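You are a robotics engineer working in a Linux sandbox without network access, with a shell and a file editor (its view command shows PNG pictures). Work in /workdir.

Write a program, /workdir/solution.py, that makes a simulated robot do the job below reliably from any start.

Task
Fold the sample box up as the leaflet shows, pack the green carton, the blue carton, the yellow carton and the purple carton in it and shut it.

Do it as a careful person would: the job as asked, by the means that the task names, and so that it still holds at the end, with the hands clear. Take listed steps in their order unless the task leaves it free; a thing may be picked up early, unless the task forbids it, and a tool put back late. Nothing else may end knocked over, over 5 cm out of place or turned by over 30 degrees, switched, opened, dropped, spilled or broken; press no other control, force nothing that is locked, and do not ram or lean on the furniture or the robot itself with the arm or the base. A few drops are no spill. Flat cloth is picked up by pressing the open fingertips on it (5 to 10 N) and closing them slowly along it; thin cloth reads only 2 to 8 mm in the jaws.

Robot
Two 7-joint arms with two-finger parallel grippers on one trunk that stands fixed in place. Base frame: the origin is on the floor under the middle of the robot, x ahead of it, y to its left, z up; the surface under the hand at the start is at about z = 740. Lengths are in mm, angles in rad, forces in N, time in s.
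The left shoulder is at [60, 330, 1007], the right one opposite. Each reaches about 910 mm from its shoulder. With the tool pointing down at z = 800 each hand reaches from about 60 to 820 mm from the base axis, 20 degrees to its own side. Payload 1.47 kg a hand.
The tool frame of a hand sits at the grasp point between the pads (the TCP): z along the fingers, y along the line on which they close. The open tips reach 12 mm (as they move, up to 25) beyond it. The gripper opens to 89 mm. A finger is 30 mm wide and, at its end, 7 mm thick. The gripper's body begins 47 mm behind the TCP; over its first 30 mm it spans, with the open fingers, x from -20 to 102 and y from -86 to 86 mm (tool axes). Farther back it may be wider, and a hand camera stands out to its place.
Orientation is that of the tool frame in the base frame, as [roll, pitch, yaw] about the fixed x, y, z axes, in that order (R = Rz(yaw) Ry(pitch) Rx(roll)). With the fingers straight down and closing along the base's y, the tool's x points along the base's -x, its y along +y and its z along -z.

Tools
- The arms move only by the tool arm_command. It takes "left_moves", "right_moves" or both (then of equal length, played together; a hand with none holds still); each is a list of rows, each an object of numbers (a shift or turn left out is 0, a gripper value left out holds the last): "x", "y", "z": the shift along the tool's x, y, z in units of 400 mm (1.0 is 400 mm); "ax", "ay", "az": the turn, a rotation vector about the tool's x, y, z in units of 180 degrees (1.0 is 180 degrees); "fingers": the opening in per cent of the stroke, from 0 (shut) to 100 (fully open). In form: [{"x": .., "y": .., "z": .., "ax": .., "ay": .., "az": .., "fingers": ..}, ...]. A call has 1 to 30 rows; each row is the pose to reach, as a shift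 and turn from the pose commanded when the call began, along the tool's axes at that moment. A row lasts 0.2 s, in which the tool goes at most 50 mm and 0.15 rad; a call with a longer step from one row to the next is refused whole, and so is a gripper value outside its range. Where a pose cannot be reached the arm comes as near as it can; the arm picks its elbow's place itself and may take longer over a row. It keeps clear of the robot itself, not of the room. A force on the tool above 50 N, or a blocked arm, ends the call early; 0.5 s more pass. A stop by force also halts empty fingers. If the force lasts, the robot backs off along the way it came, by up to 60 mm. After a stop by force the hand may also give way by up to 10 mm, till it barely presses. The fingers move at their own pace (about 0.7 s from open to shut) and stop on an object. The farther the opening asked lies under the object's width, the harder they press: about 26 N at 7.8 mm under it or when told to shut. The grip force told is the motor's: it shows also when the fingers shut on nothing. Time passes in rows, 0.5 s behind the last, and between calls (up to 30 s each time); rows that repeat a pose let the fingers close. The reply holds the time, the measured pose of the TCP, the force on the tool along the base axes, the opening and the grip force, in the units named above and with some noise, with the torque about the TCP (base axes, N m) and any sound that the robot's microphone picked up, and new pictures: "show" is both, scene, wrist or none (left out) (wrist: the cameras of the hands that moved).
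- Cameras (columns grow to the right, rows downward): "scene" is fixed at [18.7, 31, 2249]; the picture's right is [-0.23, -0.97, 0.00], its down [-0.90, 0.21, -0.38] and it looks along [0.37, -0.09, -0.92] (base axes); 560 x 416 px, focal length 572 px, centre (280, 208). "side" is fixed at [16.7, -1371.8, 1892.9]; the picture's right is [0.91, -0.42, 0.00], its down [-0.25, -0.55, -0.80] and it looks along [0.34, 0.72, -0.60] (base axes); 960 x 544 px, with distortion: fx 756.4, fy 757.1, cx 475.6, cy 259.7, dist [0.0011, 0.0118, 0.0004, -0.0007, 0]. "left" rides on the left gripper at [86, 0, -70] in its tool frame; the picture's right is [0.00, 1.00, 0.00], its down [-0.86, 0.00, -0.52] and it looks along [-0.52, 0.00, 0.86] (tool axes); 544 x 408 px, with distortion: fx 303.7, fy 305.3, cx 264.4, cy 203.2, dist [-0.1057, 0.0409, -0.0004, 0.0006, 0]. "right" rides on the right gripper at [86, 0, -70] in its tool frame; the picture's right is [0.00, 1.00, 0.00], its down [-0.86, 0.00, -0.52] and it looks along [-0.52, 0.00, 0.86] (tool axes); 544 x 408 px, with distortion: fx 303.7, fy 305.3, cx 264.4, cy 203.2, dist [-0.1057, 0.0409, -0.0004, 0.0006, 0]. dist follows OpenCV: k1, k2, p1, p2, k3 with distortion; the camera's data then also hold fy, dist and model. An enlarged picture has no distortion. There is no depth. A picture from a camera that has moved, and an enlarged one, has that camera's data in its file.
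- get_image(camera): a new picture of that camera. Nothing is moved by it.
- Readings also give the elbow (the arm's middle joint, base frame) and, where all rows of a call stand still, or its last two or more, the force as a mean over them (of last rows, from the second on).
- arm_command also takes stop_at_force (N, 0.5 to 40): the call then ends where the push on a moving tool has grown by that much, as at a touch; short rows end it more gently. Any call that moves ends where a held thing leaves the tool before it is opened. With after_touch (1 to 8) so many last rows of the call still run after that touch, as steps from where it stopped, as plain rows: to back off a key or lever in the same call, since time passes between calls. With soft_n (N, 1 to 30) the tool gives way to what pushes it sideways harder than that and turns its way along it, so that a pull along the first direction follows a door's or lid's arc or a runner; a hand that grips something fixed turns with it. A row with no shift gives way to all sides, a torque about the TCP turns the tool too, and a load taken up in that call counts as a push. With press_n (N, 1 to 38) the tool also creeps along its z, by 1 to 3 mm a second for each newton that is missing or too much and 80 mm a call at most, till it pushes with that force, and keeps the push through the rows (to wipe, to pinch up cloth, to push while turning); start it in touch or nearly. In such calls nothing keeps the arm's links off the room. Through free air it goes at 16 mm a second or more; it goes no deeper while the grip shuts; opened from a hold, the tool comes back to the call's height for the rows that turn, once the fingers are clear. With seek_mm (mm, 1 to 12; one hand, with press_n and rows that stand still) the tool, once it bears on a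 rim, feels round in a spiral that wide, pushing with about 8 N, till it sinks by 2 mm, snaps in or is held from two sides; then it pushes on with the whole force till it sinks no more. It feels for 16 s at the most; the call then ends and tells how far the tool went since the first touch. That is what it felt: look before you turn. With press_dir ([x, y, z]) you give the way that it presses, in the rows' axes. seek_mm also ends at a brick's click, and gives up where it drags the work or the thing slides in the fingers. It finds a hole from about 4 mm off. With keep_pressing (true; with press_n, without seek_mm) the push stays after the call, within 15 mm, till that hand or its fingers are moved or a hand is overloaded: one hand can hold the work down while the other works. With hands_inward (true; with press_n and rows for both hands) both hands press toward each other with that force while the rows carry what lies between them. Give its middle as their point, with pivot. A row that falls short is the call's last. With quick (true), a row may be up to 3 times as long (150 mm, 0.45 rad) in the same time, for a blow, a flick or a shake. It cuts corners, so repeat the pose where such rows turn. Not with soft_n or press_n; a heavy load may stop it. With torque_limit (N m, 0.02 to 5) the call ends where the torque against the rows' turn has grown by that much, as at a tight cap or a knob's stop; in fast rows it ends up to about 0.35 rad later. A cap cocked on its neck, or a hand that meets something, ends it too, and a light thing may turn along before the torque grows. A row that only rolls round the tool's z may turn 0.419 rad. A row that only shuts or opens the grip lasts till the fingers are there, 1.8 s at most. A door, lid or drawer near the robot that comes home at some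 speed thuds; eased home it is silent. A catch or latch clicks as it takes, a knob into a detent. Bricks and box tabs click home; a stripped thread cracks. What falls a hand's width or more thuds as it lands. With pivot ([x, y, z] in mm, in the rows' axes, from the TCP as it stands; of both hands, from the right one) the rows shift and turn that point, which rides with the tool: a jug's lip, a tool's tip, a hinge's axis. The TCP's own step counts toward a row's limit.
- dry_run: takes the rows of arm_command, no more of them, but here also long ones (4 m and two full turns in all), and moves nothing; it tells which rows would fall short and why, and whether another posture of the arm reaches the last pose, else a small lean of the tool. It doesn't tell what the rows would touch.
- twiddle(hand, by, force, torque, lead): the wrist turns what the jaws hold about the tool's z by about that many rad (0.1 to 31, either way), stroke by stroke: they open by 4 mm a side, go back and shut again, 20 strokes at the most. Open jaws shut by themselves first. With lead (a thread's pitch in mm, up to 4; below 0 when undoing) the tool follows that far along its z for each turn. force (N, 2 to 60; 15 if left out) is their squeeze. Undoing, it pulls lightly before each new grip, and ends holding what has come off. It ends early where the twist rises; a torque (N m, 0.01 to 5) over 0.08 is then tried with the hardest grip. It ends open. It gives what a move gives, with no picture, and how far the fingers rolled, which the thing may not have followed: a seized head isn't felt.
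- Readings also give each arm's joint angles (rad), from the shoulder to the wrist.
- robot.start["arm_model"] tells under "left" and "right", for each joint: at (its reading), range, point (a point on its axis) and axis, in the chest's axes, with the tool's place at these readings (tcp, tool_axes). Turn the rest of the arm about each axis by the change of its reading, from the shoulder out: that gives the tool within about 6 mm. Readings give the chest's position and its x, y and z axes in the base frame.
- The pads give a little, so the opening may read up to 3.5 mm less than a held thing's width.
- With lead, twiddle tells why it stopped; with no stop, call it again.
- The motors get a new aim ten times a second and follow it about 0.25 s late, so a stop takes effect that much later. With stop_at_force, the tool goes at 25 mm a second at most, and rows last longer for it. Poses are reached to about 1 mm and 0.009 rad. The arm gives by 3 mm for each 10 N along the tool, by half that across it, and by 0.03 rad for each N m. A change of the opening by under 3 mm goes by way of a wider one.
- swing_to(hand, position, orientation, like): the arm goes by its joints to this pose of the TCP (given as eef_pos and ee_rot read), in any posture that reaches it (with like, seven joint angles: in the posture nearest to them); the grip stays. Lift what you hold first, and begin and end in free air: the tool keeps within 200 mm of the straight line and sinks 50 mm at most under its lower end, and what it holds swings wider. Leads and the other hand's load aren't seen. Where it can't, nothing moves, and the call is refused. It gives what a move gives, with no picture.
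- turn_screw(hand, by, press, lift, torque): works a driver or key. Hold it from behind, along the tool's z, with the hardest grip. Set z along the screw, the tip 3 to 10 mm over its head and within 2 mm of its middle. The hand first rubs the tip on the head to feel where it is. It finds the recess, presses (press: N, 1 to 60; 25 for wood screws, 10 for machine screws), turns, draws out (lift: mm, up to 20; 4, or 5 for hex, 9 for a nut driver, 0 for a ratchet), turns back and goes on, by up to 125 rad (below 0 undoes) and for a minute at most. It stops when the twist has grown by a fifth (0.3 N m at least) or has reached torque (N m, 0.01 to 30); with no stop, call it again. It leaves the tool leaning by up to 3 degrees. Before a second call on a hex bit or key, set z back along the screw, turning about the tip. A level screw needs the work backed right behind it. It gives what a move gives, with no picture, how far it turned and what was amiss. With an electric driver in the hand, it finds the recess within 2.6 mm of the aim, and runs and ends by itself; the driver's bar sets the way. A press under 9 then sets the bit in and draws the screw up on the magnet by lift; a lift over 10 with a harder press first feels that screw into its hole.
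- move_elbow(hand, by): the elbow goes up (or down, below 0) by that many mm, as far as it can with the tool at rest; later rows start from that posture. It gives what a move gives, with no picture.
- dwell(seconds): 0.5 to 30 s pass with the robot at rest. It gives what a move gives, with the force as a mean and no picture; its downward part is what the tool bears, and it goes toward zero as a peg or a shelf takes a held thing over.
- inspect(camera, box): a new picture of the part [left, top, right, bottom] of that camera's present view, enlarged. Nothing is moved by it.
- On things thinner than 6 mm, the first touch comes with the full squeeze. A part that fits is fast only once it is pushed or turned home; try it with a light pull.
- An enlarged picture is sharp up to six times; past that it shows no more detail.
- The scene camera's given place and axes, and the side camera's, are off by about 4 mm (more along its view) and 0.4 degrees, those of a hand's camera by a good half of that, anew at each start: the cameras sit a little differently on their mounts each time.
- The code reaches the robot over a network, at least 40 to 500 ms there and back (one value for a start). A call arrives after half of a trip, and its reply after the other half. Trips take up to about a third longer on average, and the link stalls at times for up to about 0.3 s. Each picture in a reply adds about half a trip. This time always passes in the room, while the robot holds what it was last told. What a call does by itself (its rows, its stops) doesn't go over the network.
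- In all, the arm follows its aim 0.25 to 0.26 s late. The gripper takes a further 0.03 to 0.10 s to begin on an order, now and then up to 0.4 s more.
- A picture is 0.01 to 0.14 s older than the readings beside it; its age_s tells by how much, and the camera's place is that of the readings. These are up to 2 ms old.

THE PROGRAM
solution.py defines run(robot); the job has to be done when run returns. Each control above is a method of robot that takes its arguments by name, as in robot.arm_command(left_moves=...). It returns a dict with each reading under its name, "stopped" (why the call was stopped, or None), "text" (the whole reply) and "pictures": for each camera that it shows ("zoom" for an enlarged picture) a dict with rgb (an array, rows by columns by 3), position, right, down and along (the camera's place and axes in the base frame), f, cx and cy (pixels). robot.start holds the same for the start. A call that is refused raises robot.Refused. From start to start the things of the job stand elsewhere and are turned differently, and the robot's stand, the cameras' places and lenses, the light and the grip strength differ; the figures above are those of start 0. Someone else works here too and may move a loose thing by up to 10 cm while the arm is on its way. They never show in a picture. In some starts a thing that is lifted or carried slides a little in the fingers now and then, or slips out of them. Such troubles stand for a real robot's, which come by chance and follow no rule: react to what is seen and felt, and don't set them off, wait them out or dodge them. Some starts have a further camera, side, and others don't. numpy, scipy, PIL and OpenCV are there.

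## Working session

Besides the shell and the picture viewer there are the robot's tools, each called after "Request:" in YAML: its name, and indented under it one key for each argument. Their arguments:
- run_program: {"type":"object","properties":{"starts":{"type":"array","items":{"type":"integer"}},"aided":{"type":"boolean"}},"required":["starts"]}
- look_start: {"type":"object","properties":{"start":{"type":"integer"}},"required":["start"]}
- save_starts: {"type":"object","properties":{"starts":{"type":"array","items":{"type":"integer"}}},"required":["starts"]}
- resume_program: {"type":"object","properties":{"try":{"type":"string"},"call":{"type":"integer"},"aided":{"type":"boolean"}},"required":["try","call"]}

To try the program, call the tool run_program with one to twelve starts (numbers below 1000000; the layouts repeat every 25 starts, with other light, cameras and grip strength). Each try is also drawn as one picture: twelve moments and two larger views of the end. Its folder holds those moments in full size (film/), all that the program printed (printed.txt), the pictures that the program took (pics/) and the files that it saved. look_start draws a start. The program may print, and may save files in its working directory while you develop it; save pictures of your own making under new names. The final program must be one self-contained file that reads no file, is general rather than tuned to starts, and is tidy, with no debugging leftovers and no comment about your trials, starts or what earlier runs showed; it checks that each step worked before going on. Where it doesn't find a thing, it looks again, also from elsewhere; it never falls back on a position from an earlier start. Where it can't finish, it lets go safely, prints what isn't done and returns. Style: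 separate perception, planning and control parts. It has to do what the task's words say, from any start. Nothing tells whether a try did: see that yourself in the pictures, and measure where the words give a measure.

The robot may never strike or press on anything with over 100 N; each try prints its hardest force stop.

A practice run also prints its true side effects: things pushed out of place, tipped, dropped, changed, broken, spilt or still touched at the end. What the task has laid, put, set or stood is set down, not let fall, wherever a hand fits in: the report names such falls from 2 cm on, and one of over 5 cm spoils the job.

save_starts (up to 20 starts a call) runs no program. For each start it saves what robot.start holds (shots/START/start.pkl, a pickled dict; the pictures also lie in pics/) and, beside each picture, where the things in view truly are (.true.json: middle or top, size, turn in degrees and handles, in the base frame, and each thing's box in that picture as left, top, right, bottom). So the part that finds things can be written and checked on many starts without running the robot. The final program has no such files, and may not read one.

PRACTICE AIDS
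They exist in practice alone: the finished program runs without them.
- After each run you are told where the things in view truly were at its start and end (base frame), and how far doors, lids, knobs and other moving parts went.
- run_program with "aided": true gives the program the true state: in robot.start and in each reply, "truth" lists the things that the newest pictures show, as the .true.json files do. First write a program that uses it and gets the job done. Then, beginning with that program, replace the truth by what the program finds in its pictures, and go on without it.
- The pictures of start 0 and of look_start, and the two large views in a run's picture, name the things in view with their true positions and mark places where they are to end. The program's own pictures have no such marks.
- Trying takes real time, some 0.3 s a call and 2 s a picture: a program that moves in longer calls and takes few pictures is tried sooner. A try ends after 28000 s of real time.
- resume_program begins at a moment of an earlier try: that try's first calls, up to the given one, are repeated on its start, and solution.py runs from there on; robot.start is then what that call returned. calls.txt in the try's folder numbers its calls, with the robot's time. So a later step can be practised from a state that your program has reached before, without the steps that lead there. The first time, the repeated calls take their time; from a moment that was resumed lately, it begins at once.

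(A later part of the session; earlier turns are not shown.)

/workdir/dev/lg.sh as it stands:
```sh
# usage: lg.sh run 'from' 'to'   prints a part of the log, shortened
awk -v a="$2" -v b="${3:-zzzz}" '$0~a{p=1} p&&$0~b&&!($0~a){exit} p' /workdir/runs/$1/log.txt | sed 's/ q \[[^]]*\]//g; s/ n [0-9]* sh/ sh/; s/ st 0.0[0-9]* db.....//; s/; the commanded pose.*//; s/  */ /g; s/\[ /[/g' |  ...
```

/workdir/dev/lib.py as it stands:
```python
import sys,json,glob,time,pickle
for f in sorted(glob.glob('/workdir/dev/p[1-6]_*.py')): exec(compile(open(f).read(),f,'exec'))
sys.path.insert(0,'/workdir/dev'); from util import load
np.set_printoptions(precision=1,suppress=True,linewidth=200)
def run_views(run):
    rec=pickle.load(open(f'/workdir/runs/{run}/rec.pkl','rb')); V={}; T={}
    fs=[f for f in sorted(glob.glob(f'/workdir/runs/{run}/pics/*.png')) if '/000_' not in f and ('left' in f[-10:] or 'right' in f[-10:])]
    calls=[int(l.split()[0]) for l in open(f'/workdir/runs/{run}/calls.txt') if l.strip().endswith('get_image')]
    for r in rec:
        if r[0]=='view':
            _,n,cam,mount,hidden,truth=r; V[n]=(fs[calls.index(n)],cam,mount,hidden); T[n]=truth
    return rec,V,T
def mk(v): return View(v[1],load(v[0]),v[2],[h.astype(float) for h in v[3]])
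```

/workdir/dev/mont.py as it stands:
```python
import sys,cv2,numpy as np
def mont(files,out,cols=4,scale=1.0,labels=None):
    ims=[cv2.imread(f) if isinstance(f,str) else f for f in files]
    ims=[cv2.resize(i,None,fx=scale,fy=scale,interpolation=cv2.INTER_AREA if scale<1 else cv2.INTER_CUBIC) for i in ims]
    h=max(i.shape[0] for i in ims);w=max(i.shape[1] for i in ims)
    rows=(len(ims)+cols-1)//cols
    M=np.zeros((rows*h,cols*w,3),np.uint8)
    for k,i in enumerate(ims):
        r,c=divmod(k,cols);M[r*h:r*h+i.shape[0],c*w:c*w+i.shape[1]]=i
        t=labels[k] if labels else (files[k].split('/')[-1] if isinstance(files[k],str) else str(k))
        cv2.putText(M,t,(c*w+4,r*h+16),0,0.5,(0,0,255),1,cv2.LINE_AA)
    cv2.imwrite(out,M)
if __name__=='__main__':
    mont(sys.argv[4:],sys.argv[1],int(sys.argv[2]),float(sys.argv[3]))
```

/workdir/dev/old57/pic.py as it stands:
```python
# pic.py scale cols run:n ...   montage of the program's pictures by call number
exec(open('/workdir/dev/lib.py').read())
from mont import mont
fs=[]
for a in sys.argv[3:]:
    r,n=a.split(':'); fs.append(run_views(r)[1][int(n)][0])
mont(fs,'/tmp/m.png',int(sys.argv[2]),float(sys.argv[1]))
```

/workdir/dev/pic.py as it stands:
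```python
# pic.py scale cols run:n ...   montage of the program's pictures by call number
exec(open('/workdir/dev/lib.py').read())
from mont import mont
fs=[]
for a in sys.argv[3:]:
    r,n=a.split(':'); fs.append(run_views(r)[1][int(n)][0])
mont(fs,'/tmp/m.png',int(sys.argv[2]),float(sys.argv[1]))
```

Request:
run_program:
  starts: [21,23,22,12]
  aided: true

```text
start 21: the program ran to its end; ended at 1156 s after 454 calls; force stops 0; side effects: blue carton was let fall 4 cm into its place; yellow carton was let fall 4 cm into its place; purple carton was let fall 4 cm into its place; picture: runs/064_start21/film.png
truly, at the start (base frame, mm): sample box middle [392.0, 76.0, 742.0], turned 161.0 degrees; green carton middle [610.0, 322.0, 750.0], turned -50.0 degrees; sample box inside top [392.0, 75.0, 743.0], turned 161.0 degrees; blue carton middle [366.0, 302.0, 750.0], turned -175.0 degrees; yellow carton middle [521.0, -268.0, 750.0], turned -91.0 degrees; purple carton middle [319.0, -286.0, 750.0], turned -29.0 degrees; sample box inner wall middle [430.0, 188.0, 742.0], turned to 0.0 degrees (shut 90.0, open 0.0); sample box wall top middle [424.0, 169.0, 742.0], turned to 0.0 degrees (shut 90.0, open 0.0); sample box front wall middle [417.0, 149.0, 742.0], turned to -0.0 degrees (shut 90.0, open 0.0); box leaflet middle [749.0, -64.0, 873.0], turned -87.0 degrees; sample box left lid wing middle [453.0, -103.0, 742.0], turned to 0.0 degrees (shut 90.0, open 0.0); sample box left front ear middle [534.0, 110.0, 742.0], turned to -0.0 degrees (shut 90.0, open 0.0); sample box right front ear middle [300.0, 189.0, 742.0], turned to -0.0 degrees (shut 90.0, open 0.0); sample box left back ear middle [486.0, -35.0, 742.0], turned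 to 0.0 degrees (shut 90.0, open 0.0); sample box left side middle [510.0, 37.0, 742.0], turned to -0.0 degrees (shut 90.0, open 0.0); sample box right side middle [275.0, 116.0, 742.0], turned to -0.0 degrees (shut 90.0, open 0.0)
truly, at the end (base frame, mm): sample box middle [312.0, -19.0, 741.0], turned -92.0 degrees; green carton middle [343.0, 27.0, 753.0], turned 179.0 degrees; sample box inside top [314.0, -19.0, 743.0], turned -92.0 degrees; blue carton middle [298.0, 26.0, 753.0], turned -179.0 degrees; yellow carton middle [341.0, -69.0, 753.0], turned 178.0 degrees; purple carton middle [296.0, -66.0, 753.0], turned -178.0 degrees; yellow plug middle [438.0, -506.0, 746.0], turned 177.0 degrees; blue plug middle [401.0, -494.0, 746.0], turned 177.0 degrees; black plug middle [364.0, -482.0, 746.0], turned 177.0 degrees; green plug middle [327.0, -482.0, 746.0], turned 177.0 degrees; sample box right back ear middle [365.0, -107.0, 759.0], turned to 92.1 degrees (shut 90.0, open 0.0); sample box right lid wing middle [314.0, -119.0, 763.0], turned to 101.9 degrees (shut 90.0, open 0.0); sample box right side middle [309.0, -126.0, 759.0], turned to 90.4 degrees (shut 90.0, open 0.0); red plug middle [290.0, -506.0, 746.0], turned 177.0 degrees; sample box left back ear middle [371.0, 65.0, 759.0], turned to 89.2 degrees (shut 90.0, open 0.0); white plug middle [253.0, -494.0, 746.0], turned 177.0 degrees
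truly, parts that move: sample box inner wall turns from 90 (shut) to 0 (open) degrees: 0 at the start, -0.1 to 110.8 on the way, 89.7 at the end; sample box wall top turns from 90 (shut) to 0 (open) degrees: 0 at the start, -0.1 to 98.5 on the way, 89.2 at the end; sample box front wall turns from 90 (shut) to 0 (open) degrees: -0 at the start, -0 to 91.9 on the way, 89.1 at the end; sample box left lid wing turns from 90 (shut) to 0 (open) degrees: 0 at the start, 0 to 172 on the way, 101.9 at the end; sample box left front ear turns from 90 (shut) to 0 (open) degrees: -0 at the start, -77.2 to 172 on the way, 89.4 at the end; sample box right front ear turns from 90 (shut) to 0 (open) degrees: -0 at the start, -78.9 to 170.8 on the way, 89.4 at the end; sample box left back ear turns from 90 (shut) to 0 (open) degrees: 0 at the start, -77.2 to 171.5 on the way, 89.2 at the end; sample box left side turns from 90 (shut) to 0 (open) degrees: -0 at the start, -0 to 159.9 on the way, 90.6 at the end
 setback the fingers came down on something
retry pack green 1 t 584.6
 setback forced drop
retry pack green 2 t 638.0
 setback forced drop
retry pack blue 1 t 735.1
 setback forced drop
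retry pack yellow 1 t 836.6
 setback stopped in row 13 (right hand): the held thing left the tool; the commanded pose is now the measured one
retry pack purple 1 t 925.3
 setback forced drop
retry pack purple 2 t 977.1
The box is folded, packed and shut.

start 23: the program ran to its end; ended at 1245 s after 507 calls; force stops 0; side effects: blue carton was let fall 3 cm into its place; picture: runs/064_start23/film.png
truly, at the start (base frame, mm): sample box middle [597.0, 49.0, 742.0], turned 76.0 degrees; green carton middle [606.0, 242.0, 750.0], turned -95.0 degrees; sample box inside top [596.0, 50.0, 743.0], turned 76.0 degrees; blue carton middle [465.0, 304.0, 750.0], turned -130.0 degrees; yellow carton middle [448.0, -344.0, 750.0], turned -95.0 degrees; purple carton middle [609.0, -181.0, 750.0], turned 75.0 degrees; sample box left back ear middle [494.0, -52.0, 742.0], turned to 0.0 degrees (shut 90.0, open 0.0); sample box left lid wing middle [424.0, -25.0, 742.0], turned to 0.0 degrees (shut 90.0, open 0.0); sample box right lid wing middle [479.0, 197.0, 742.0], turned to 0.0 degrees (shut 90.0, open 0.0); sample box left side middle [567.0, -71.0, 742.0], turned to -0.0 degrees (shut 90.0, open 0.0); sample box lid flap middle [388.0, 102.0, 742.0], turned to -0.0 degrees (shut 90.0, open 0.0); sample box lid middle [454.0, 85.0, 742.0], turned to 0.0 degrees (shut 90.0, open 0.0); sample box right back ear middle [554.0, 188.0, 742.0], turned to 0.0 degrees (shut 90.0, open 0.0); sample box back wall middle [523.0, 68.0, 742.0], turned to -0.0 degrees (shut 90.0, open 0.0); sample box left front ear middle [642.0, -89.0, 742.0], turned to -0.0 degrees (shut 90.0, open 0.0); sample box right side middle [628.0, 170.0, 742.0], turned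 to -0.0 degrees (shut 90.0, open 0.0)
truly, at the end (base frame, mm): sample box middle [407.0, -20.0, 741.0], turned -91.0 degrees; green carton middle [434.0, 28.0, 753.0], turned 177.0 degrees; sample box inside top [409.0, -20.0, 743.0], turned -91.0 degrees; blue carton middle [391.0, 28.0, 753.0], turned 178.0 degrees; yellow carton middle [440.0, -67.0, 753.0], turned 180.0 degrees; purple carton middle [390.0, -90.0, 769.0], turned -1.0 degrees; sample box right lid wing middle [550.0, -122.0, 773.0], turned to 100.6 degrees (shut 90.0, open 0.0); black plug middle [464.0, -532.0, 746.0], turned 177.0 degrees; sample box right side middle [405.0, -126.0, 759.0], turned to 90.4 degrees (shut 90.0, open 0.0); sample box right back ear middle [461.0, -107.0, 759.0], turned to 89.4 degrees (shut 90.0, open 0.0); green plug middle [427.0, -532.0, 746.0], turned 177.0 degrees; blue plug middle [501.0, -544.0, 746.0], turned 177.0 degrees; yellow plug middle [538.0, -556.0, 746.0], turned 177.0 degrees; sample box left lid wing middle [553.0, 78.0, 773.0], turned to 99.4 degrees (shut 90.0, open 0.0); sample box left side middle [409.0, 86.0, 759.0], turned to 90.7 degrees (shut 90.0, open 0.0); red plug middle [390.0, -556.0, 746.0], turned 177.0 degrees
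truly, parts that move: sample box left back ear turns from 90 (shut) to 0 (open) degrees: 0 at the start, -73.8 to 171.1 on the way, 91.6 at the end; sample box left lid wing turns from 90 (shut) to 0 (open) degrees: 0 at the start, 0 to 168 on the way, 99.4 at the end; sample box right lid wing turns from 90 (shut) to 0 (open) degrees: 0 at the start, 0 to 169.9 on the way, 100.6 at the end; sample box left side turns from 90 (shut) to 0 (open) degrees: -0 at the start, -0 to 158.8 on the way, 90.7 at the end; sample box lid flap turns from 90 (shut) to 0 (open) degrees: -0 at the start, -12.9 to 88.3 on the way, 46.3 at the end; sample box lid turns from 90 (shut) to 0 (open) degrees: 0 at the start, -0.2 to 65.4 on the way, 6.4 at the end; sample box right back ear turns from 90 (shut) to 0 (open) degrees: 0 at the start, -76.1 to 169.7 on the way, 89.4 at the end; sample box back wall turns from 90 (shut) to 0 (open) degrees: -0 at the start, -0.1 to 72.4 on the way, 3.8 at the end
 setback the carton is not in the fingers
retry pack green 1 t 671.3
 setback forced drop
retry pack green 2 t 722.3
 setback forced drop
retry pack blue 1 t 849.1
 setback forced drop
retry pack yellow 1 t 957.6
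 setback the carton is not in the fingers
retry pack yellow 2 t 1032.4
 setback forced drop
retry pack purple 1 t 1122.7
 setback there is no way to put a carton aside
Could not pack the purple carton: there is no way to put a carton aside.
Not done: pack the purple carton; shut the lid.

start 22: the program ran to its end; ended at 1072 s after 522 calls; force stops 0; side effects: blue carton was let fall 3 cm into its place; purple carton was let fall 5 cm into its place; picture: runs/064_start22/film.png
truly, at the start (base frame, mm): sample box middle [421.0, 94.0, 742.0], turned -75.0 degrees; green carton middle [387.0, 315.0, 750.0], turned 5.0 degrees; sample box inside top [423.0, 94.0, 743.0], turned -75.0 degrees; blue carton middle [470.0, 280.0, 750.0], turned 55.0 degrees; yellow carton middle [484.0, -247.0, 750.0], turned 114.0 degrees; purple carton middle [696.0, -115.0, 750.0], turned -73.0 degrees; sample box right side middle [455.0, -26.0, 742.0], turned to -0.0 degrees (shut 90.0, open 0.0); sample box right front ear middle [380.0, -46.0, 742.0], turned to -0.0 degrees (shut 90.0, open 0.0); sample box right back ear middle [528.0, -5.0, 742.0], turned to 0.0 degrees (shut 90.0, open 0.0); sample box right lid wing middle [597.0, 23.0, 742.0], turned to 0.0 degrees (shut 90.0, open 0.0); sample box front wall middle [347.0, 73.0, 742.0], turned to -0.0 degrees (shut 90.0, open 0.0); sample box back wall middle [495.0, 114.0, 742.0], turned to -0.0 degrees (shut 90.0, open 0.0); sample box wall top middle [327.0, 68.0, 742.0], turned to 0.0 degrees (shut 90.0, open 0.0); sample box inner wall middle [308.0, 62.0, 742.0], turned to 0.0 degrees (shut 90.0, open 0.0); sample box lid middle [564.0, 133.0, 742.0], turned to 0.0 degrees (shut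 90.0, open 0.0); sample box left back ear middle [462.0, 233.0, 742.0], turned to 0.0 degrees (shut 90.0, open 0.0)
truly, at the end (base frame, mm): sample box middle [395.0, -17.0, 741.0], turned -92.0 degrees; green carton middle [424.0, 31.0, 753.0], turned -2.0 degrees; sample box inside top [396.0, -17.0, 743.0], turned -92.0 degrees; blue carton middle [379.0, 30.0, 753.0], turned 1.0 degrees; yellow carton middle [423.0, -63.0, 753.0], turned 3.0 degrees; purple carton middle [377.0, -60.0, 753.0], turned 178.0 degrees; black plug middle [464.0, -482.0, 746.0], turned 177.0 degrees; blue plug middle [501.0, -494.0, 746.0], turned 177.0 degrees; green plug middle [427.0, -482.0, 746.0], turned 177.0 degrees; yellow plug middle [538.0, -506.0, 746.0], turned 177.0 degrees; red plug middle [390.0, -506.0, 746.0], turned 177.0 degrees; white plug middle [353.0, -494.0, 746.0], turned 177.0 degrees; sample box right side middle [392.0, -123.0, 759.0], turned to 90.2 degrees (shut 90.0, open 0.0); sample box right lid wing middle [397.0, -116.0, 765.0], turned to 101.6 degrees (shut 90.0, open 0.0); sample box right back ear middle [447.0, -104.0, 759.0], turned to 91.5 degrees (shut 90.0, open 0.0); sample box left side middle [398.0, 90.0, 759.0], turned to 90.5 degrees (shut 90.0, open 0.0)
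truly, parts that move: sample box right side turns from 90 (shut) to 0 (open) degrees: -0 at the start, -0 to 159.9 on the way, 90.2 at the end; sample box right front ear turns from 90 (shut) to 0 (open) degrees: -0 at the start, -77.3 to 169.8 on the way, 89.4 at the end; sample box right back ear turns from 90 (shut) to 0 (open) degrees: 0 at the start, -77.2 to 169.8 on the way, 91.5 at the end; sample box right lid wing turns from 90 (shut) to 0 (open) degrees: 0 at the start, 0 to 172 on the way, 101.6 at the end; sample box front wall turns from 90 (shut) to 0 (open) degrees: -0 at the start, -0 to 91.9 on the way, 89.1 at the end; sample box back wall turns from 90 (shut) to 0 (open) degrees: -0 at the start, -0.1 to 90.8 on the way, 86.3 at the end; sample box wall top turns from 90 (shut) to 0 (open) degrees: 0 at the start, 0 to 98.3 on the way, 87.2 at the end; sample box inner wall turns from 90 (shut) to 0 (open) degrees: 0 at the start, -3.1 to 111.4 on the way, 91.6 at the end
retry fold_front  1 t 372.4
 setback forced drop
retry pack green 1 t 638.4
 setback forced drop
retry pack blue 1 t 707.2
 setback forced drop
retry pack yellow 1 t 790.3
 setback the carton is not in the fingers
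retry pack yellow 2 t 851.9
 setback forced drop
retry pack purple 1 t 925.6
The box is folded, packed and shut.

start 12: the program ran to its end; ended at 941 s after 478 calls; force stops 0; side effects: green carton was let fall 4 cm into its place; yellow carton was let fall 4 cm into its place; purple carton was let fall 4 cm into its place; picture: runs/064_start12/film.png
truly, at the start (base frame, mm): sample box middle [598.0, 15.0, 742.0], turned -63.0 degrees; green carton middle [563.0, 297.0, 750.0], turned 41.0 degrees; sample box inside top [600.0, 16.0, 743.0], turned -63.0 degrees; blue carton middle [785.0, 309.0, 750.0], turned -59.0 degrees; yellow carton middle [578.0, -175.0, 752.0], turned 51.0 degrees; purple carton middle [621.0, -316.0, 750.0], turned 88.0 degrees; sample box inner wall middle [493.0, -39.0, 742.0], turned to -0.0 degrees (shut 90.0, open 0.0); sample box right front ear middle [586.0, -130.0, 741.0], turned to -0.0 degrees (shut 90.0, open 0.0); sample box wall top middle [511.0, -30.0, 742.0], turned to -0.0 degrees (shut 90.0, open 0.0); sample box front wall middle [530.0, -20.0, 742.0], turned to -0.0 degrees (shut 90.0, open 0.0); sample box left front ear middle [473.0, 90.0, 741.0], turned to 0.0 degrees (shut 90.0, open 0.0); sample box left side middle [541.0, 126.0, 741.0], turned to 0.0 degrees (shut 90.0, open 0.0); sample box right side middle [655.0, -95.0, 742.0], turned to -0.0 degrees (shut 90.0, open 0.0); sample box left back ear middle [609.0, 160.0, 741.0], turned to 0.0 degrees (shut 90.0, open 0.0); white plug middle [453.0, -494.0, 746.0], turned 177.0 degrees; green plug middle [527.0, -482.0, 746.0], turned 177.0 degrees
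truly, at the end (base frame, mm): sample box middle [475.0, -13.0, 741.0], turned -94.0 degrees; green carton middle [506.0, 33.0, 753.0], turned -4.0 degrees; sample box inside top [476.0, -13.0, 743.0], turned -94.0 degrees; blue carton middle [463.0, 36.0, 753.0], turned -4.0 degrees; yellow carton middle [501.0, -62.0, 753.0], turned -6.0 degrees; purple carton middle [454.0, -62.0, 753.0], turned -4.0 degrees; green plug middle [527.0, -482.0, 746.0], turned 177.0 degrees; white plug middle [453.0, -494.0, 746.0], turned 177.0 degrees; black plug middle [564.0, -482.0, 746.0], turned 177.0 degrees; red plug middle [490.0, -506.0, 746.0], turned 177.0 degrees; sample box right side middle [468.0, -118.0, 759.0], turned to 91.5 degrees (shut 90.0, open 0.0); blue plug middle [601.0, -494.0, 746.0], turned 177.0 degrees; sample box right lid wing middle [473.0, -112.0, 764.0], turned to 100.8 degrees (shut 90.0, open 0.0); sample box right back ear middle [525.0, -102.0, 758.0], turned to 90.4 degrees (shut 90.0, open 0.0); sample box left side middle [482.0, 94.0, 759.0], turned to 90.3 degrees (shut 90.0, open 0.0); sample box left lid wing middle [486.0, 87.0, 764.0], turned to 96.7 degrees (shut 90.0, open 0.0)
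truly, parts that move: sample box inner wall turns from 90 (shut) to 0 (open) degrees: -0 at the start, -0.3 to 112.2 on the way, 90.7 at the end; sample box right front ear turns from 90 (shut) to 0 (open) degrees: -0 at the start, -76.8 to 169.9 on the way, 89.4 at the end; sample box wall top turns from 90 (shut) to 0 (open) degrees: -0 at the start, -0.6 to 98.8 on the way, 88.1 at the end; sample box front wall turns from 90 (shut) to 0 (open) degrees: -0 at the start, -0 to 92 on the way, 89.1 at the end; sample box left front ear turns from 90 (shut) to 0 (open) degrees: 0 at the start, -71.5 to 172 on the way, 89.4 at the end; sample box left side turns from 90 (shut) to 0 (open) degrees: 0 at the start, 0 to 158.1 on the way, 90.3 at the end; sample box right side turns from 90 (shut) to 0 (open) degrees: -0 at the start, -0 to 159.8 on the way, 91.5 at the end; sample box left back ear turns from 90 (shut) to 0 (open) degrees: 0 at the start, -71.4 to 172 on the way, 89.2 at the end
 setback forced drop
retry pack green 1 t 511.2
 setback forced drop
retry pack blue 1 t 590.0
 setback the carton is not in the fingers
retry pack yellow 1 t 685.5
 setback forced drop
retry pack yellow 2 t 724.0
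 setback stopped in row 15 (right hand): the held thing left the tool; the commanded pose is now the measured one
retry pack purple 1 t 759.4
 setback stopped in row 3 (right hand): the held thing left the tool; the commanded pose is now the measured one
retry pack purple 2 t 784.4
 setback forced drop
retry pack purple 3 t 819.3
The box is folded, packed and shut.
```

```bash
cd /workdir; W=170 sh dev/lg.sh 064_start23 'DROP purple' | grep -v 'back_off\|survey\|/retire\|sight/travel' | cut -c1-170 | head -60
```

```text
 449 1105 DROP purple 74 0 0
 450 1106 . put_in/_carry R tip [74.6 -16.5 57.9] F [-0.1 0.1 -0.7] w 88.2 g 0
 451 1108 . put_in/_carry R tip [73.8 -15.9 131.3] F [0.9 -0.5 0. ] w 88.2 g 0
 452 1108 LANDED [70.8 -17.5 29. ] 0.0 30
 452 1108 SETBACK forced drop
 463 1123 FIND purple ('388 -90 0', array([-1.1, -0.5, 0. ]), (769.0, 30))
 463 1123 STEP pack purple 1
 466 1131 SEE ok at 406 -19 -90.6 moved [-0.6 0.1 -0.1] err [-0.9 -0.5 0.5] sh 0.85 bw=4/7 lid=8/? rw=96/101
 466 1131 FIND purple ('385 -92 176', array([-4.1, -2. , -4. ]), (769.0, 30))
 468 1140 . hold/travel L tip [-50.9 137.1 39.2] F [0. -1.2 0.4] w 0.0 g 20
 469 1142 . hold/travel L tip [-52.2 137.3 15.9] F [-1. 0.3 1.5] w 0.0 g 20
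 470 1144 . put_straight/hold L tip [-52. 137.1 5.8] F [-2. -2.8 14.7] w 0.0 g 22
 471 1146 . hold/bear L tip [-52. 137.1 5.7] F [-2.8 -4.2 19.9] w 0.0 g 22
 472 1149 . draw_over/travel (l F [-2.6 -4.7 18.8]) R tip [70. -21.3 52.8] F [0.2 -1.2 0.6] w 30.0 g 0
 473 1154 . put_straight/draw_over (l F [-2.1 -4.1 19.8]) R tip [70.7 -19.4 51.3] F [-0. 0.5 7.7] w 30.4 g 0
 474 1158 . put_straight/draw_over (l F [-2.8 -4.4 18.7]) R tip [42.2 -18.8 37.2] F [0.6 -0.3 3. ] w 30.2 g 0
 475 1159 . put_straight/draw_over (l F [-2.4 -3.9 19. ]) R tip [42.3 -19.2 58.2] F [0.3 -0.1 -0.9] w 30.2 g 0
 476 1161 . retire/release L tip [-52. 137.8 16.7] F [-0. 0.2 -0.2] w 0.0 g 20
 479 1168 SEE ok at 407 -20 -90.6 moved [0.1 -0.2 -0. ] err [-0.7 -0.4 0.4] sh 0.83 bw=5/7 lid=6/? rw=96/101
 479 1168 FIND purple ('386 -92 176', array([-2.6, -2. , -4. ]), (769.0, 29))
 481 1177 . hold/travel L tip [-52.3 138.5 40.9] F [-0.6 -0.3 0.1] w 0.1 g 20
 482 1179 . hold/travel L tip [-51.6 135.9 16.1] F [-0.5 0.6 1. ] w 0.1 g 20
 483 1182 . put_straight/hold L tip [-51.1 138. 5.8] F [-1.3 -3.1 13.1] w 0.1 g 22
 484 1183 . hold/bear L tip [-51.1 138. 5.7] F [-1.3 -3.6 19.2] w 0.1 g 22
 485 1186 . draw_over/travel (l F [-1.7 -3.6 19.2]) R tip [73.3 -17.8 55.2] F [0.1 0.1 0.6] w 29.7 g 0
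 486 1191 . put_straight/draw_over (l F [-1. -3.7 20.7]) R tip [72.6 -16.5 53.6] F [0.3 -0.5 6.7] w 30.0 g 0
 487 1195 . put_straight/draw_over (l F [-0.1 -3.3 20.3]) R tip [44.6 -17.3 38.6] F [-0.6 0.7 1.5] w 29.9 g 0
 488 1197 . put_straight/draw_over (l F [-1.3 -3.4 18.5]) R tip [45.6 -17.6 58.4] F [-0.1 -0.3 0.3] w 29.9 g 0
 489 1199 . retire/release L tip [-51.7 137.3 17.4] F [1. -0.3 0.6] w 0.1 g 20
 492 1206 SEE ok at 406 -19 -90.6 moved [-0.1 0.2 -0. ] err [-0.8 -0.5 0.4] sh 0.85 bw=5/7 lid=6/? rw=96/101
 492 1206 FIND purple ('386 -92 176', array([-2.6, -2. , -3. ]), (769.0, 29))
 494 1215 . hold/travel L tip [-53. 138.7 40.9] F [-0.1 -0.7 -0.5] w 0.0 g 22
 495 1217 . hold/travel L tip [-50.9 135.8 16. ] F [0. 0. 0.6] w 0.0 g 22
 496 1219 . put_straight/hold L tip [-51.7 136.9 5.7] F [-0.7 -3.5 14.6] w 0.0 g 22
 497 1221 . hold/bear L tip [-51.6 136.9 5.6] F [-1.6 -5. 18.9] w 0.0 g 22
 498 1224 . draw_over/travel (l F [-2. -4.1 20.2]) R tip [72.1 -19.1 53.9] F [-1.7 -2.1 6.2] w 30.4 g 0
 499 1228 . put_straight/draw_over (l F [-2. -4.4 19.4]) R tip [72. -18.7 52.5] F [0.7 1.4 7.3] w 30.9 g 0
 500 1232 . put_straight/draw_over (l F [-1.8 -4.7 19.5]) R tip [44.9 -19.2 38.9] F [-0.1 0.4 1.8] w 30.2 g 0
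 501 1234 . put_straight/draw_over (l F [-1.9 -3.6 18.2]) R tip [45.2 -20.1 59.1] F [0.1 0.7 1. ] w 30.2 g 0
 502 1236 . retire/release L tip [-52.3 136.8 16.7] F [0.7 -0.3 1.1] w 0.0 g 23
 503 1240 SETBACK there is no way to put a carton aside
```

```bash
cd /workdir; for r in 21 23 22 12; do echo == $r; grep -E 'DROP|LANDED|SETBACK|STEP (pack|shut)|PICK|put_straight/draw_over|look_round/lay_flat' runs/064_start$r/log.txt | sed -n '/STEP pack/,$p' | sed 's/ q \[[^]]*\]//g; s/  */ /g; s/array//; s/(. F [^)]*)//' | awk '/draw_over/{d++; if(d%3==2) print; next} /lay_flat/{l++; if (prev!="l") print; prev="l"; next} {prev=""; print}' | cut -c1-120; done
```

```text
== 21
 195 541 STEP pack green 0
 202 561 PICK green left 70.0 ('611 323 131', ([0.8, 1.2, 0.7]), (750.0, 0))
 204 566 SETBACK the fingers came down on something
 215 585 STEP pack green 1
 218 597 PICK green left 70.0 ('571 266 131', ([1.4, 1.5, 0.8]), (750.0, 0))
 227 620 DROP green -69 0 0
 230 623 LANDED [-69.5 21.7 13. ] -180.0 0
 230 623 SETBACK forced drop
 241 638 STEP pack green 2
 252 676 . put_straight/draw_over L tip [-43.3 27.5 24.2] F [-0.8 -2.2 7.3] w 30.6 g 0 
 259 690 STEP pack blue 0
 261 695 PICK blue left 70.0 ('366 303 6', ([-0.1, 0.6, 0.7]), (750.0, 0))
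 270 716 DROP blue -62 0 0
 273 719 LANDED [-62. -19.4 13. ] -178.0 0
 273 719 SETBACK forced drop
 284 735 STEP pack blue 1
 295 772 . put_straight/draw_over L tip [-43.2 -15.8 24.2] F [-0.6 0.1 5.3] w 29.5 g 0 
 302 787 STEP pack yellow 0
 305 796 PICK yellow right 70.0 ('520 -267 90', ([-0.9, 0.7, 0.5]), (750.0, 0))
 314 819 DROP yellow 72 0 0
 317 822 LANDED [69.1 23.2 13. ] 179.0 0
 317 822 SETBACK forced drop
 328 837 STEP pack yellow 1
 339 875 . put_straight/draw_over  R tip [44.4 29. 24.2] F [ 2.3 -1.1 5.3] w 29.4 g 0
 346 889 STEP pack purple 0
 348 897 PICK purple right 70.0 ('319 -287 152', ([ 0.4, -0.7, 0.6]), (750.0, 0))
 353 909 SETBACK stopped in row 13 (right hand): the held thing left the tool; the commanded pose is now the measured on
 364 925 STEP pack purple 1
 367 935 PICK purple right 70.0 ('317 -270 110', ([-0.9, 0.1, 0.5]), (750.0, 0))
 376 958 DROP purple 66 0 0
 379 961 LANDED [ 65.9 -16.8 13. ] -178.0 0
 379 961 SETBACK forced drop
 390 977 STEP pack purple 2
 401 1014 . put_straight/draw_over  R tip [ 42.6 -18.1 24.1] F [ 2.3 -1.6 5.7] w 29.1 g 0
 414 1051 . put_straight/draw_over  R tip [ 43.2 -16.4 23.9] F [ 3.8 -0.1 8.7] w 30.5 g 2
 423 1069 STEP shut 0
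== 23
 233 622 STEP pack green 0
 242 647 PICK green left 70.0 ('611 267 90', ([-0.3, 0. , 0.3]), (750.0, 0))
 245 654 SETBACK the carton is not in the fingers
 256 671 STEP pack green 1
 259 682 PICK green left 70.0 ('668 329 90', ([0.4, 0.2, 0.6]), (750.0, 0))
 268 704 DROP green -60 0 12
 271 707 LANDED [-57.3 22.8 13. ] -167.0 0
 271 707 SETBACK forced drop
 282 722 STEP pack green 2
 293 760 . put_straight/draw_over L tip [-42.9 30.4 23.7] F [-0.9 -0.5 7.1] w 29.7 g 0 
 300 774 PICK green left 70.0 ('434 25 16', ([-0.6, 1. , 3. ]), (753.0, 0))
 315 804 STEP pack blue 0
 317 809 PICK blue left 70.0 ('465 305 50', ([-0.4, 0.9, -0.2]), (750.0, 0))
 326 830 DROP blue -68 0 0
 329 833 LANDED [-69.9 -14.8 13. ] 179.0 0
 329 833 SETBACK forced drop
 340 849 STEP pack blue 1
 353 892 . put_straight/draw_over L tip [-45.7 -16.8 24.1] F [-2.4 -0.7 7.4] w 30.3 g 1 
 360 907 STEP pack yellow 0
 363 915 PICK yellow right 70.0 ('448 -344 85', ([ 0.5, -0.5, 0.2]), (750.0, 0))
 372 939 DROP yellow 55 3 -15
 375 942 LANDED [55.4 29.8 13. ] 168.0 0
 375 942 SETBACK forced drop
 386 958 STEP pack yellow 1
 397 993 . put_straight/draw_over  R tip [43.1 26.8 24.1] F [ 2.4 -0.9 8.3] w 30.6 g 1
 404 1009 PICK yellow right 70.0 ('431 -62 -4', ([-3.6, 1. , 7. ]), (753.0, 0))
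 407 1016 SETBACK the carton is not in the fingers
 418 1032 STEP pack yellow 2
 423 1047 PICK yellow right 70.0 ('430 -60 -12', ([-5.1, 2.5, -1. ]), (753.0, 0))
 438 1077 STEP pack purple 0
 440 1082 PICK purple right 70.0 ('641 -220 91', ([-0.1, -0.1, 0.7]), (750.0, 0))
 449 1105 DROP purple 74 0 0
 452 1108 LANDED [ 70.8 -17.5 29. ] 0.0 30
 452 1108 SETBACK forced drop
 463 1123 STEP pack purple 1
 474 1158 . put_straight/draw_over  R tip [ 42.2 -18.8 37.2] F [ 0.6 -0.3 3. ] w 30.2 g 0
 487 1195 . put_straight/draw_over  R tip [ 44.6 -17.3 38.6] F [-0.6 0.7 1.5] w 29.9 g 0
 500 1232 . put_straight/draw_over  R tip [ 44.9 -19.2 38.9] F [-0.1 0.4 1.8] w 30.2 g 0
 503 1240 SETBACK there is no way to put a carton aside
== 22
 249 560 STEP pack green 0
 258 579 PICK green left 70.0 ('367 329 0', ([-1.3, -1.2, 0.1]), (750.0, 0))
 267 597 DROP green -76 0 0
 270 599 LANDED [-75.3 23.4 30. ] -1.0 32
 270 599 SETBACK forced drop
 285 623 . look_round/lay_flat L tip [-91.9 22.6 40.5] F [-0.7 -0.4 0.5] w 40.2 g 25
 295 638 STEP pack green 1
 298 646 PICK green left 70.0 ('462 147 89', ([-0.5, -0.9, -0.1]), (750.0, 0))
 313 672 STEP pack blue 0
 315 676 PICK blue left 70.0 ('480 300 90', ([-0.5, -0.5, -0.1]), (750.0, 0))
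 324 694 DROP blue -52 0 0
 327 696 LANDED [-55.2 -17.7 13. ] 2.0 0
 327 696 SETBACK forced drop
 338 707 STEP pack blue 1
 349 738 . put_straight/draw_over L tip [-48.5 -21.2 24. ] F [-2.9 -1.5 8.3] w 29.9 g 2 
 356 751 STEP pack yellow 0
 359 758 PICK yellow right 70.0 ('491 -260 90', ([ 0.4, -1. , 0.3]), (750.0, 0))
 368 777 DROP yellow 65 -6 10
 371 780 LANDED [64.4 18.6 13. ] 9.0 0
 371 780 SETBACK forced drop
 382 790 STEP pack yellow 1
 393 822 . put_straight/draw_over  R tip [47.1 27.1 24.1] F [ 3. -1.4 7.7] w 30.4 g 1
 400 834 PICK yellow right 70.0 ('427 -67 4', ([-3.4, -1. , -5. ]), (753.0, 0))
 403 840 SETBACK the carton is not in the fingers
 414 852 STEP pack yellow 2
 419 863 PICK yellow right 70.0 ('427 -68 4', ([-3.4, -1.5, -5. ]), (753.0, 0))
 434 888 STEP pack purple 0
 436 892 PICK purple right 70.0 ('700 -110 0', ([-1.2, -0.4, 0.2]), (750.0, 0))
 446 912 DROP purple 60 0 0
 449 914 LANDED [ 60.6 -14.6 13. ] 178.0 0
 449 914 SETBACK forced drop
 460 926 STEP pack purple 1
 473 959 . put_straight/draw_over  R tip [ 42.1 -18.7 24.2] F [ 2.8 -0.5 5.1] w 30.4 g 1
 486 992 . put_straight/draw_over  R tip [ 43.8 -20.2 24.1] F [1.7 0.4 7.1] w 29.8 g 1
 493 1004 STEP shut 0
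== 12
 202 463 STEP pack green 0
 211 482 PICK green left 70.0 ('563 298 41', ([-0.2, 1.1, -0.2]), (750.0, 0))
 220 499 DROP green -66 5 0
 223 501 LANDED [-65.4 28.8 13. ] -2.0 0
 223 501 SETBACK forced drop
 234 511 STEP pack green 1
 245 543 . put_straight/draw_over L tip [-42.2 28.3 24. ] F [-0.6 -0.8 6.6] w 30.5 g 1 
 252 556 STEP pack blue 0
 254 560 PICK blue left 70.0 ('786 311 121', ([ 0.6, 1.8, -0.2]), (750.0, 0))
 263 578 DROP blue -72 0 6
 266 580 LANDED [-67.5 -21.6 38. ] -8.0 46
 266 580 SETBACK forced drop
 277 590 STEP pack blue 1
 288 621 . put_straight/draw_over L tip [-43.9 -16.3 24.1] F [ 0.6 -0.1 7. ] w 30.0 g 1 
 295 635 PICK blue left 70.0 ('457 24 4', ([-4.7, 3. , 0. ]), (753.0, 0))
 310 658 STEP pack yellow 0
 313 665 PICK yellow right 70.0 ('650 -218 90', ([-1.1, 0.1, 0.2]), (750.0, 0))
 317 672 SETBACK the carton is not in the fingers
 330 686 STEP pack yellow 1
 333 693 PICK yellow right 70.0 ('648 -218 88', ([-0.7, 0.3, -0.5]), (750.0, 0))
 342 711 DROP yellow 47 0 0
 345 713 LANDED [48.7 28.3 13. ] -5.0 0
 345 713 SETBACK forced drop
 356 724 STEP pack yellow 2
 361 734 STEP pack purple 0
 363 738 PICK purple right 70.0 ('620 -316 88', ([-0.8, -0.4, 0.2]), (750.0, 0))
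 368 749 SETBACK stopped in row 15 (right hand): the held thing left the tool; the commanded pose is now the measured on
 379 759 STEP pack purple 1
 382 766 PICK purple right 70.0 ('522 -254 30', ([-1.3, 1.2, 0.3]), (750.0, 0))
 387 774 SETBACK stopped in row 3 (right hand): the held thing left the tool; the commanded pose is now the measured one
 398 784 STEP pack purple 2
 401 791 PICK purple right 70.0 ('524 -252 27', ([-1.5, 0.8, 0.3]), (750.0, 0))
 410 807 DROP purple 70 2 0
 413 808 LANDED [ 68.6 -16.9 13. ] -3.0 0
 413 808 SETBACK forced drop
 424 819 STEP pack purple 3
 435 850 . put_straight/draw_over  R tip [ 43.4 -17. 24.2] F [0.6 0.3 6. ] w 30.0 g 0
 442 862 STEP shut 0
```

```bash
cd /workdir; W=170 sh dev/lg.sh 064_start22 '^ *397 ' '^ *404 '; W=170 sh dev/lg.sh 064_start22 '^ *417 ' '^ *425 '; W=170 sh dev/lg.sh 064_start23 '^ *402 ' '^ *408 '; W=170 sh dev/lg.sh 064_start12 '^ *312 ' '^ *319 '; python3 dev/pic.py 1 2 064_start22:400 064_start23:404
```

```text
 397 831 . sight/travel R tip [35. 6.6 254.2] F [0.4 0. 0. ] w 88.7 g 0
 398 831 SEE ok at 400 -19 -90.8 moved [0.3 -0.2 -0. ] err [0.1 -1. 0.2] sh 0.87 wt=92/87 iw=86/92 bw=4/8 lid=9/? rw=96/102
 398 831 FIND yellow ('428 -67 8', array([-1.9, -1. , -1. ]), (753.0, 0))
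 399 834 . take_up/travel R tip [47.1 25.9 89.7] F [0.5 -0.2 -0.3] w 88.7 g 0
 400 834 SHOWS yellow True ('428 -67 8', array([-1.9, -1. , -1. ]), (753.0, 0))
 400 834 FIND yellow ('427 -67 4', array([-3.4, -1. , -5. ]), (753.0, 0))
 400 834 PICK yellow right 70.0 ('427 -67 4', array([-3.4, -1. , -5. ]), (753.0, 0))
 401 836 . pick/travel R tip [46.3 27.7 48.4] F [0.9 0.2 -0.4] w 77.9 g 0
 402 838 . pick/travel R tip [46.3 27.2 12.4] F [0. -0.3 -0.7] w 77.9 g 0
 403 840 . _pick/pick R tip [47.5 28.1 11. ] F [-0.5 0.3 -0.8] w 72.8 g 25
 403 840 SETBACK the carton is not in the fingers
 417 860 SEE ok at 400 -20 -90.7 moved [-0.1 -0.4 0.1] err [-0.3 -1.1 0.3] sh 0.86 wt=92/87 iw=86/92 bw=4/8 lid=9/? rbe=91/87 rw=96/102
 417 860 FIND yellow ('428 -68 8', array([-1.9, -1.5, -1. ]), (753.0, 0))
 418 863 . take_up/travel R tip [52.5 31. 95.1] F [-0.4 -0.1 -0.7] w 88.6 g 0
 419 863 SHOWS yellow True ('428 -68 8', array([-1.9, -1.5, -1. ]), (753.0, 0))
 419 863 FIND yellow ('427 -68 4', array([-3.4, -1.5, -5. ]), (753.0, 0))
 419 863 PICK yellow right 70.0 ('427 -68 4', array([-3.4, -1.5, -5. ]), (753.0, 0))
 420 865 . pick/travel R tip [46.1 27. 48.6] F [-0.1 -0.3 0.1] w 77.2 g 0
 421 867 . pick/travel R tip [48.4 26. 11.3] F [1.1 0.8 -0.2] w 77.2 g 0
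 422 868 . _pick/pick R tip [48.7 27.7 10.5] F [-0.1 -0. -0.7] w 71.9 g 25
 423 869 . _pick/pick R tip [49.9 28.2 53.3] F [0.3 0.4 -0.6] w 71.9 g 25
 424 871 . carry/travel R tip [213. -0.1 54.8] F [1. 0.1 0.1] w 71.9 g 24
 402 1004 SEE ok at 406 -19 -90.7 moved [0.2 0.2 0. ] err [-1.3 -0.6 0.3] sh 0.86 bw=4/7 lid=7/? rw=96/101
 402 1004 FIND yellow ('433 -65 168', array([-2.1, -2. , -1. ]), (753.0, 0))
 403 1009 . take_up/travel R tip [46.4 29.2 91.9] F [-0.2 0.6 -0.6] w 88.7 g 0
 404 1009 SHOWS yellow True ('433 -65 -12', array([-2.1, -2. , -1. ]), (753.0, 0))
 404 1009 FIND yellow ('431 -62 176', array([-3.6, 1. , 7. ]), (753.0, 0))
 404 1009 PICK yellow right 70.0 ('431 -62 -4', array([-3.6, 1. , 7. ]), (753.0, 0))
 405 1012 . pick/travel R tip [43.5 24.6 49.6] F [-0.1 0.8 -0.6] w 78.2 g 0
 406 1014 . pick/travel R tip [42.3 25.2 11.9] F [0.5 -0.4 0. ] w 78.2 g 0
 407 1016 . _pick/pick R tip [43.5 25.1 11.1] F [0.6 1.6 0.4] w 73.7 g 28
 407 1016 SETBACK the carton is not in the fingers
 312 665 . take_up/travel R tip [200.4 180.6 92.3] F [0.3 -0.1 -0.1] w 88.8 g 0
 313 665 SHOWS yellow True ('652 -217 90', array([0.6, 0.5, -0.4]), (750.0, 0))
 313 665 PICK yellow right 70.0 ('650 -218 90', array([-1.1, 0.1, 0.2]), (750.0, 0))
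 314 667 . pick/travel R tip [198.4 180.2 52.4] F [0. -0.4 -0.5] w 88.8 g 0
 315 669 . pick/travel R tip [198.9 177.9 13.4] F [0.6 0.1 -0.7] w 88.8 g 0
 316 670 . _pick/pick R tip [198.6 179.3 7.3] F [-1.1 -0.7 0.7] w 69.8 g 22
 317 672 . _pick/pick R tip [197.9 178.5 49.1] F [0.1 -0.2 -0.1] w 61.7 g 0
 317 672 SETBACK the carton is not in the fingers
 318 672 . back_off L tip [-343. -5.8 188.3] F [0.4 -0.1 -0.9] w 89.1 g 0
 318 672 ! stopped in row 1 (right hand): the held thing left the tool
```

View /tmp/m.png

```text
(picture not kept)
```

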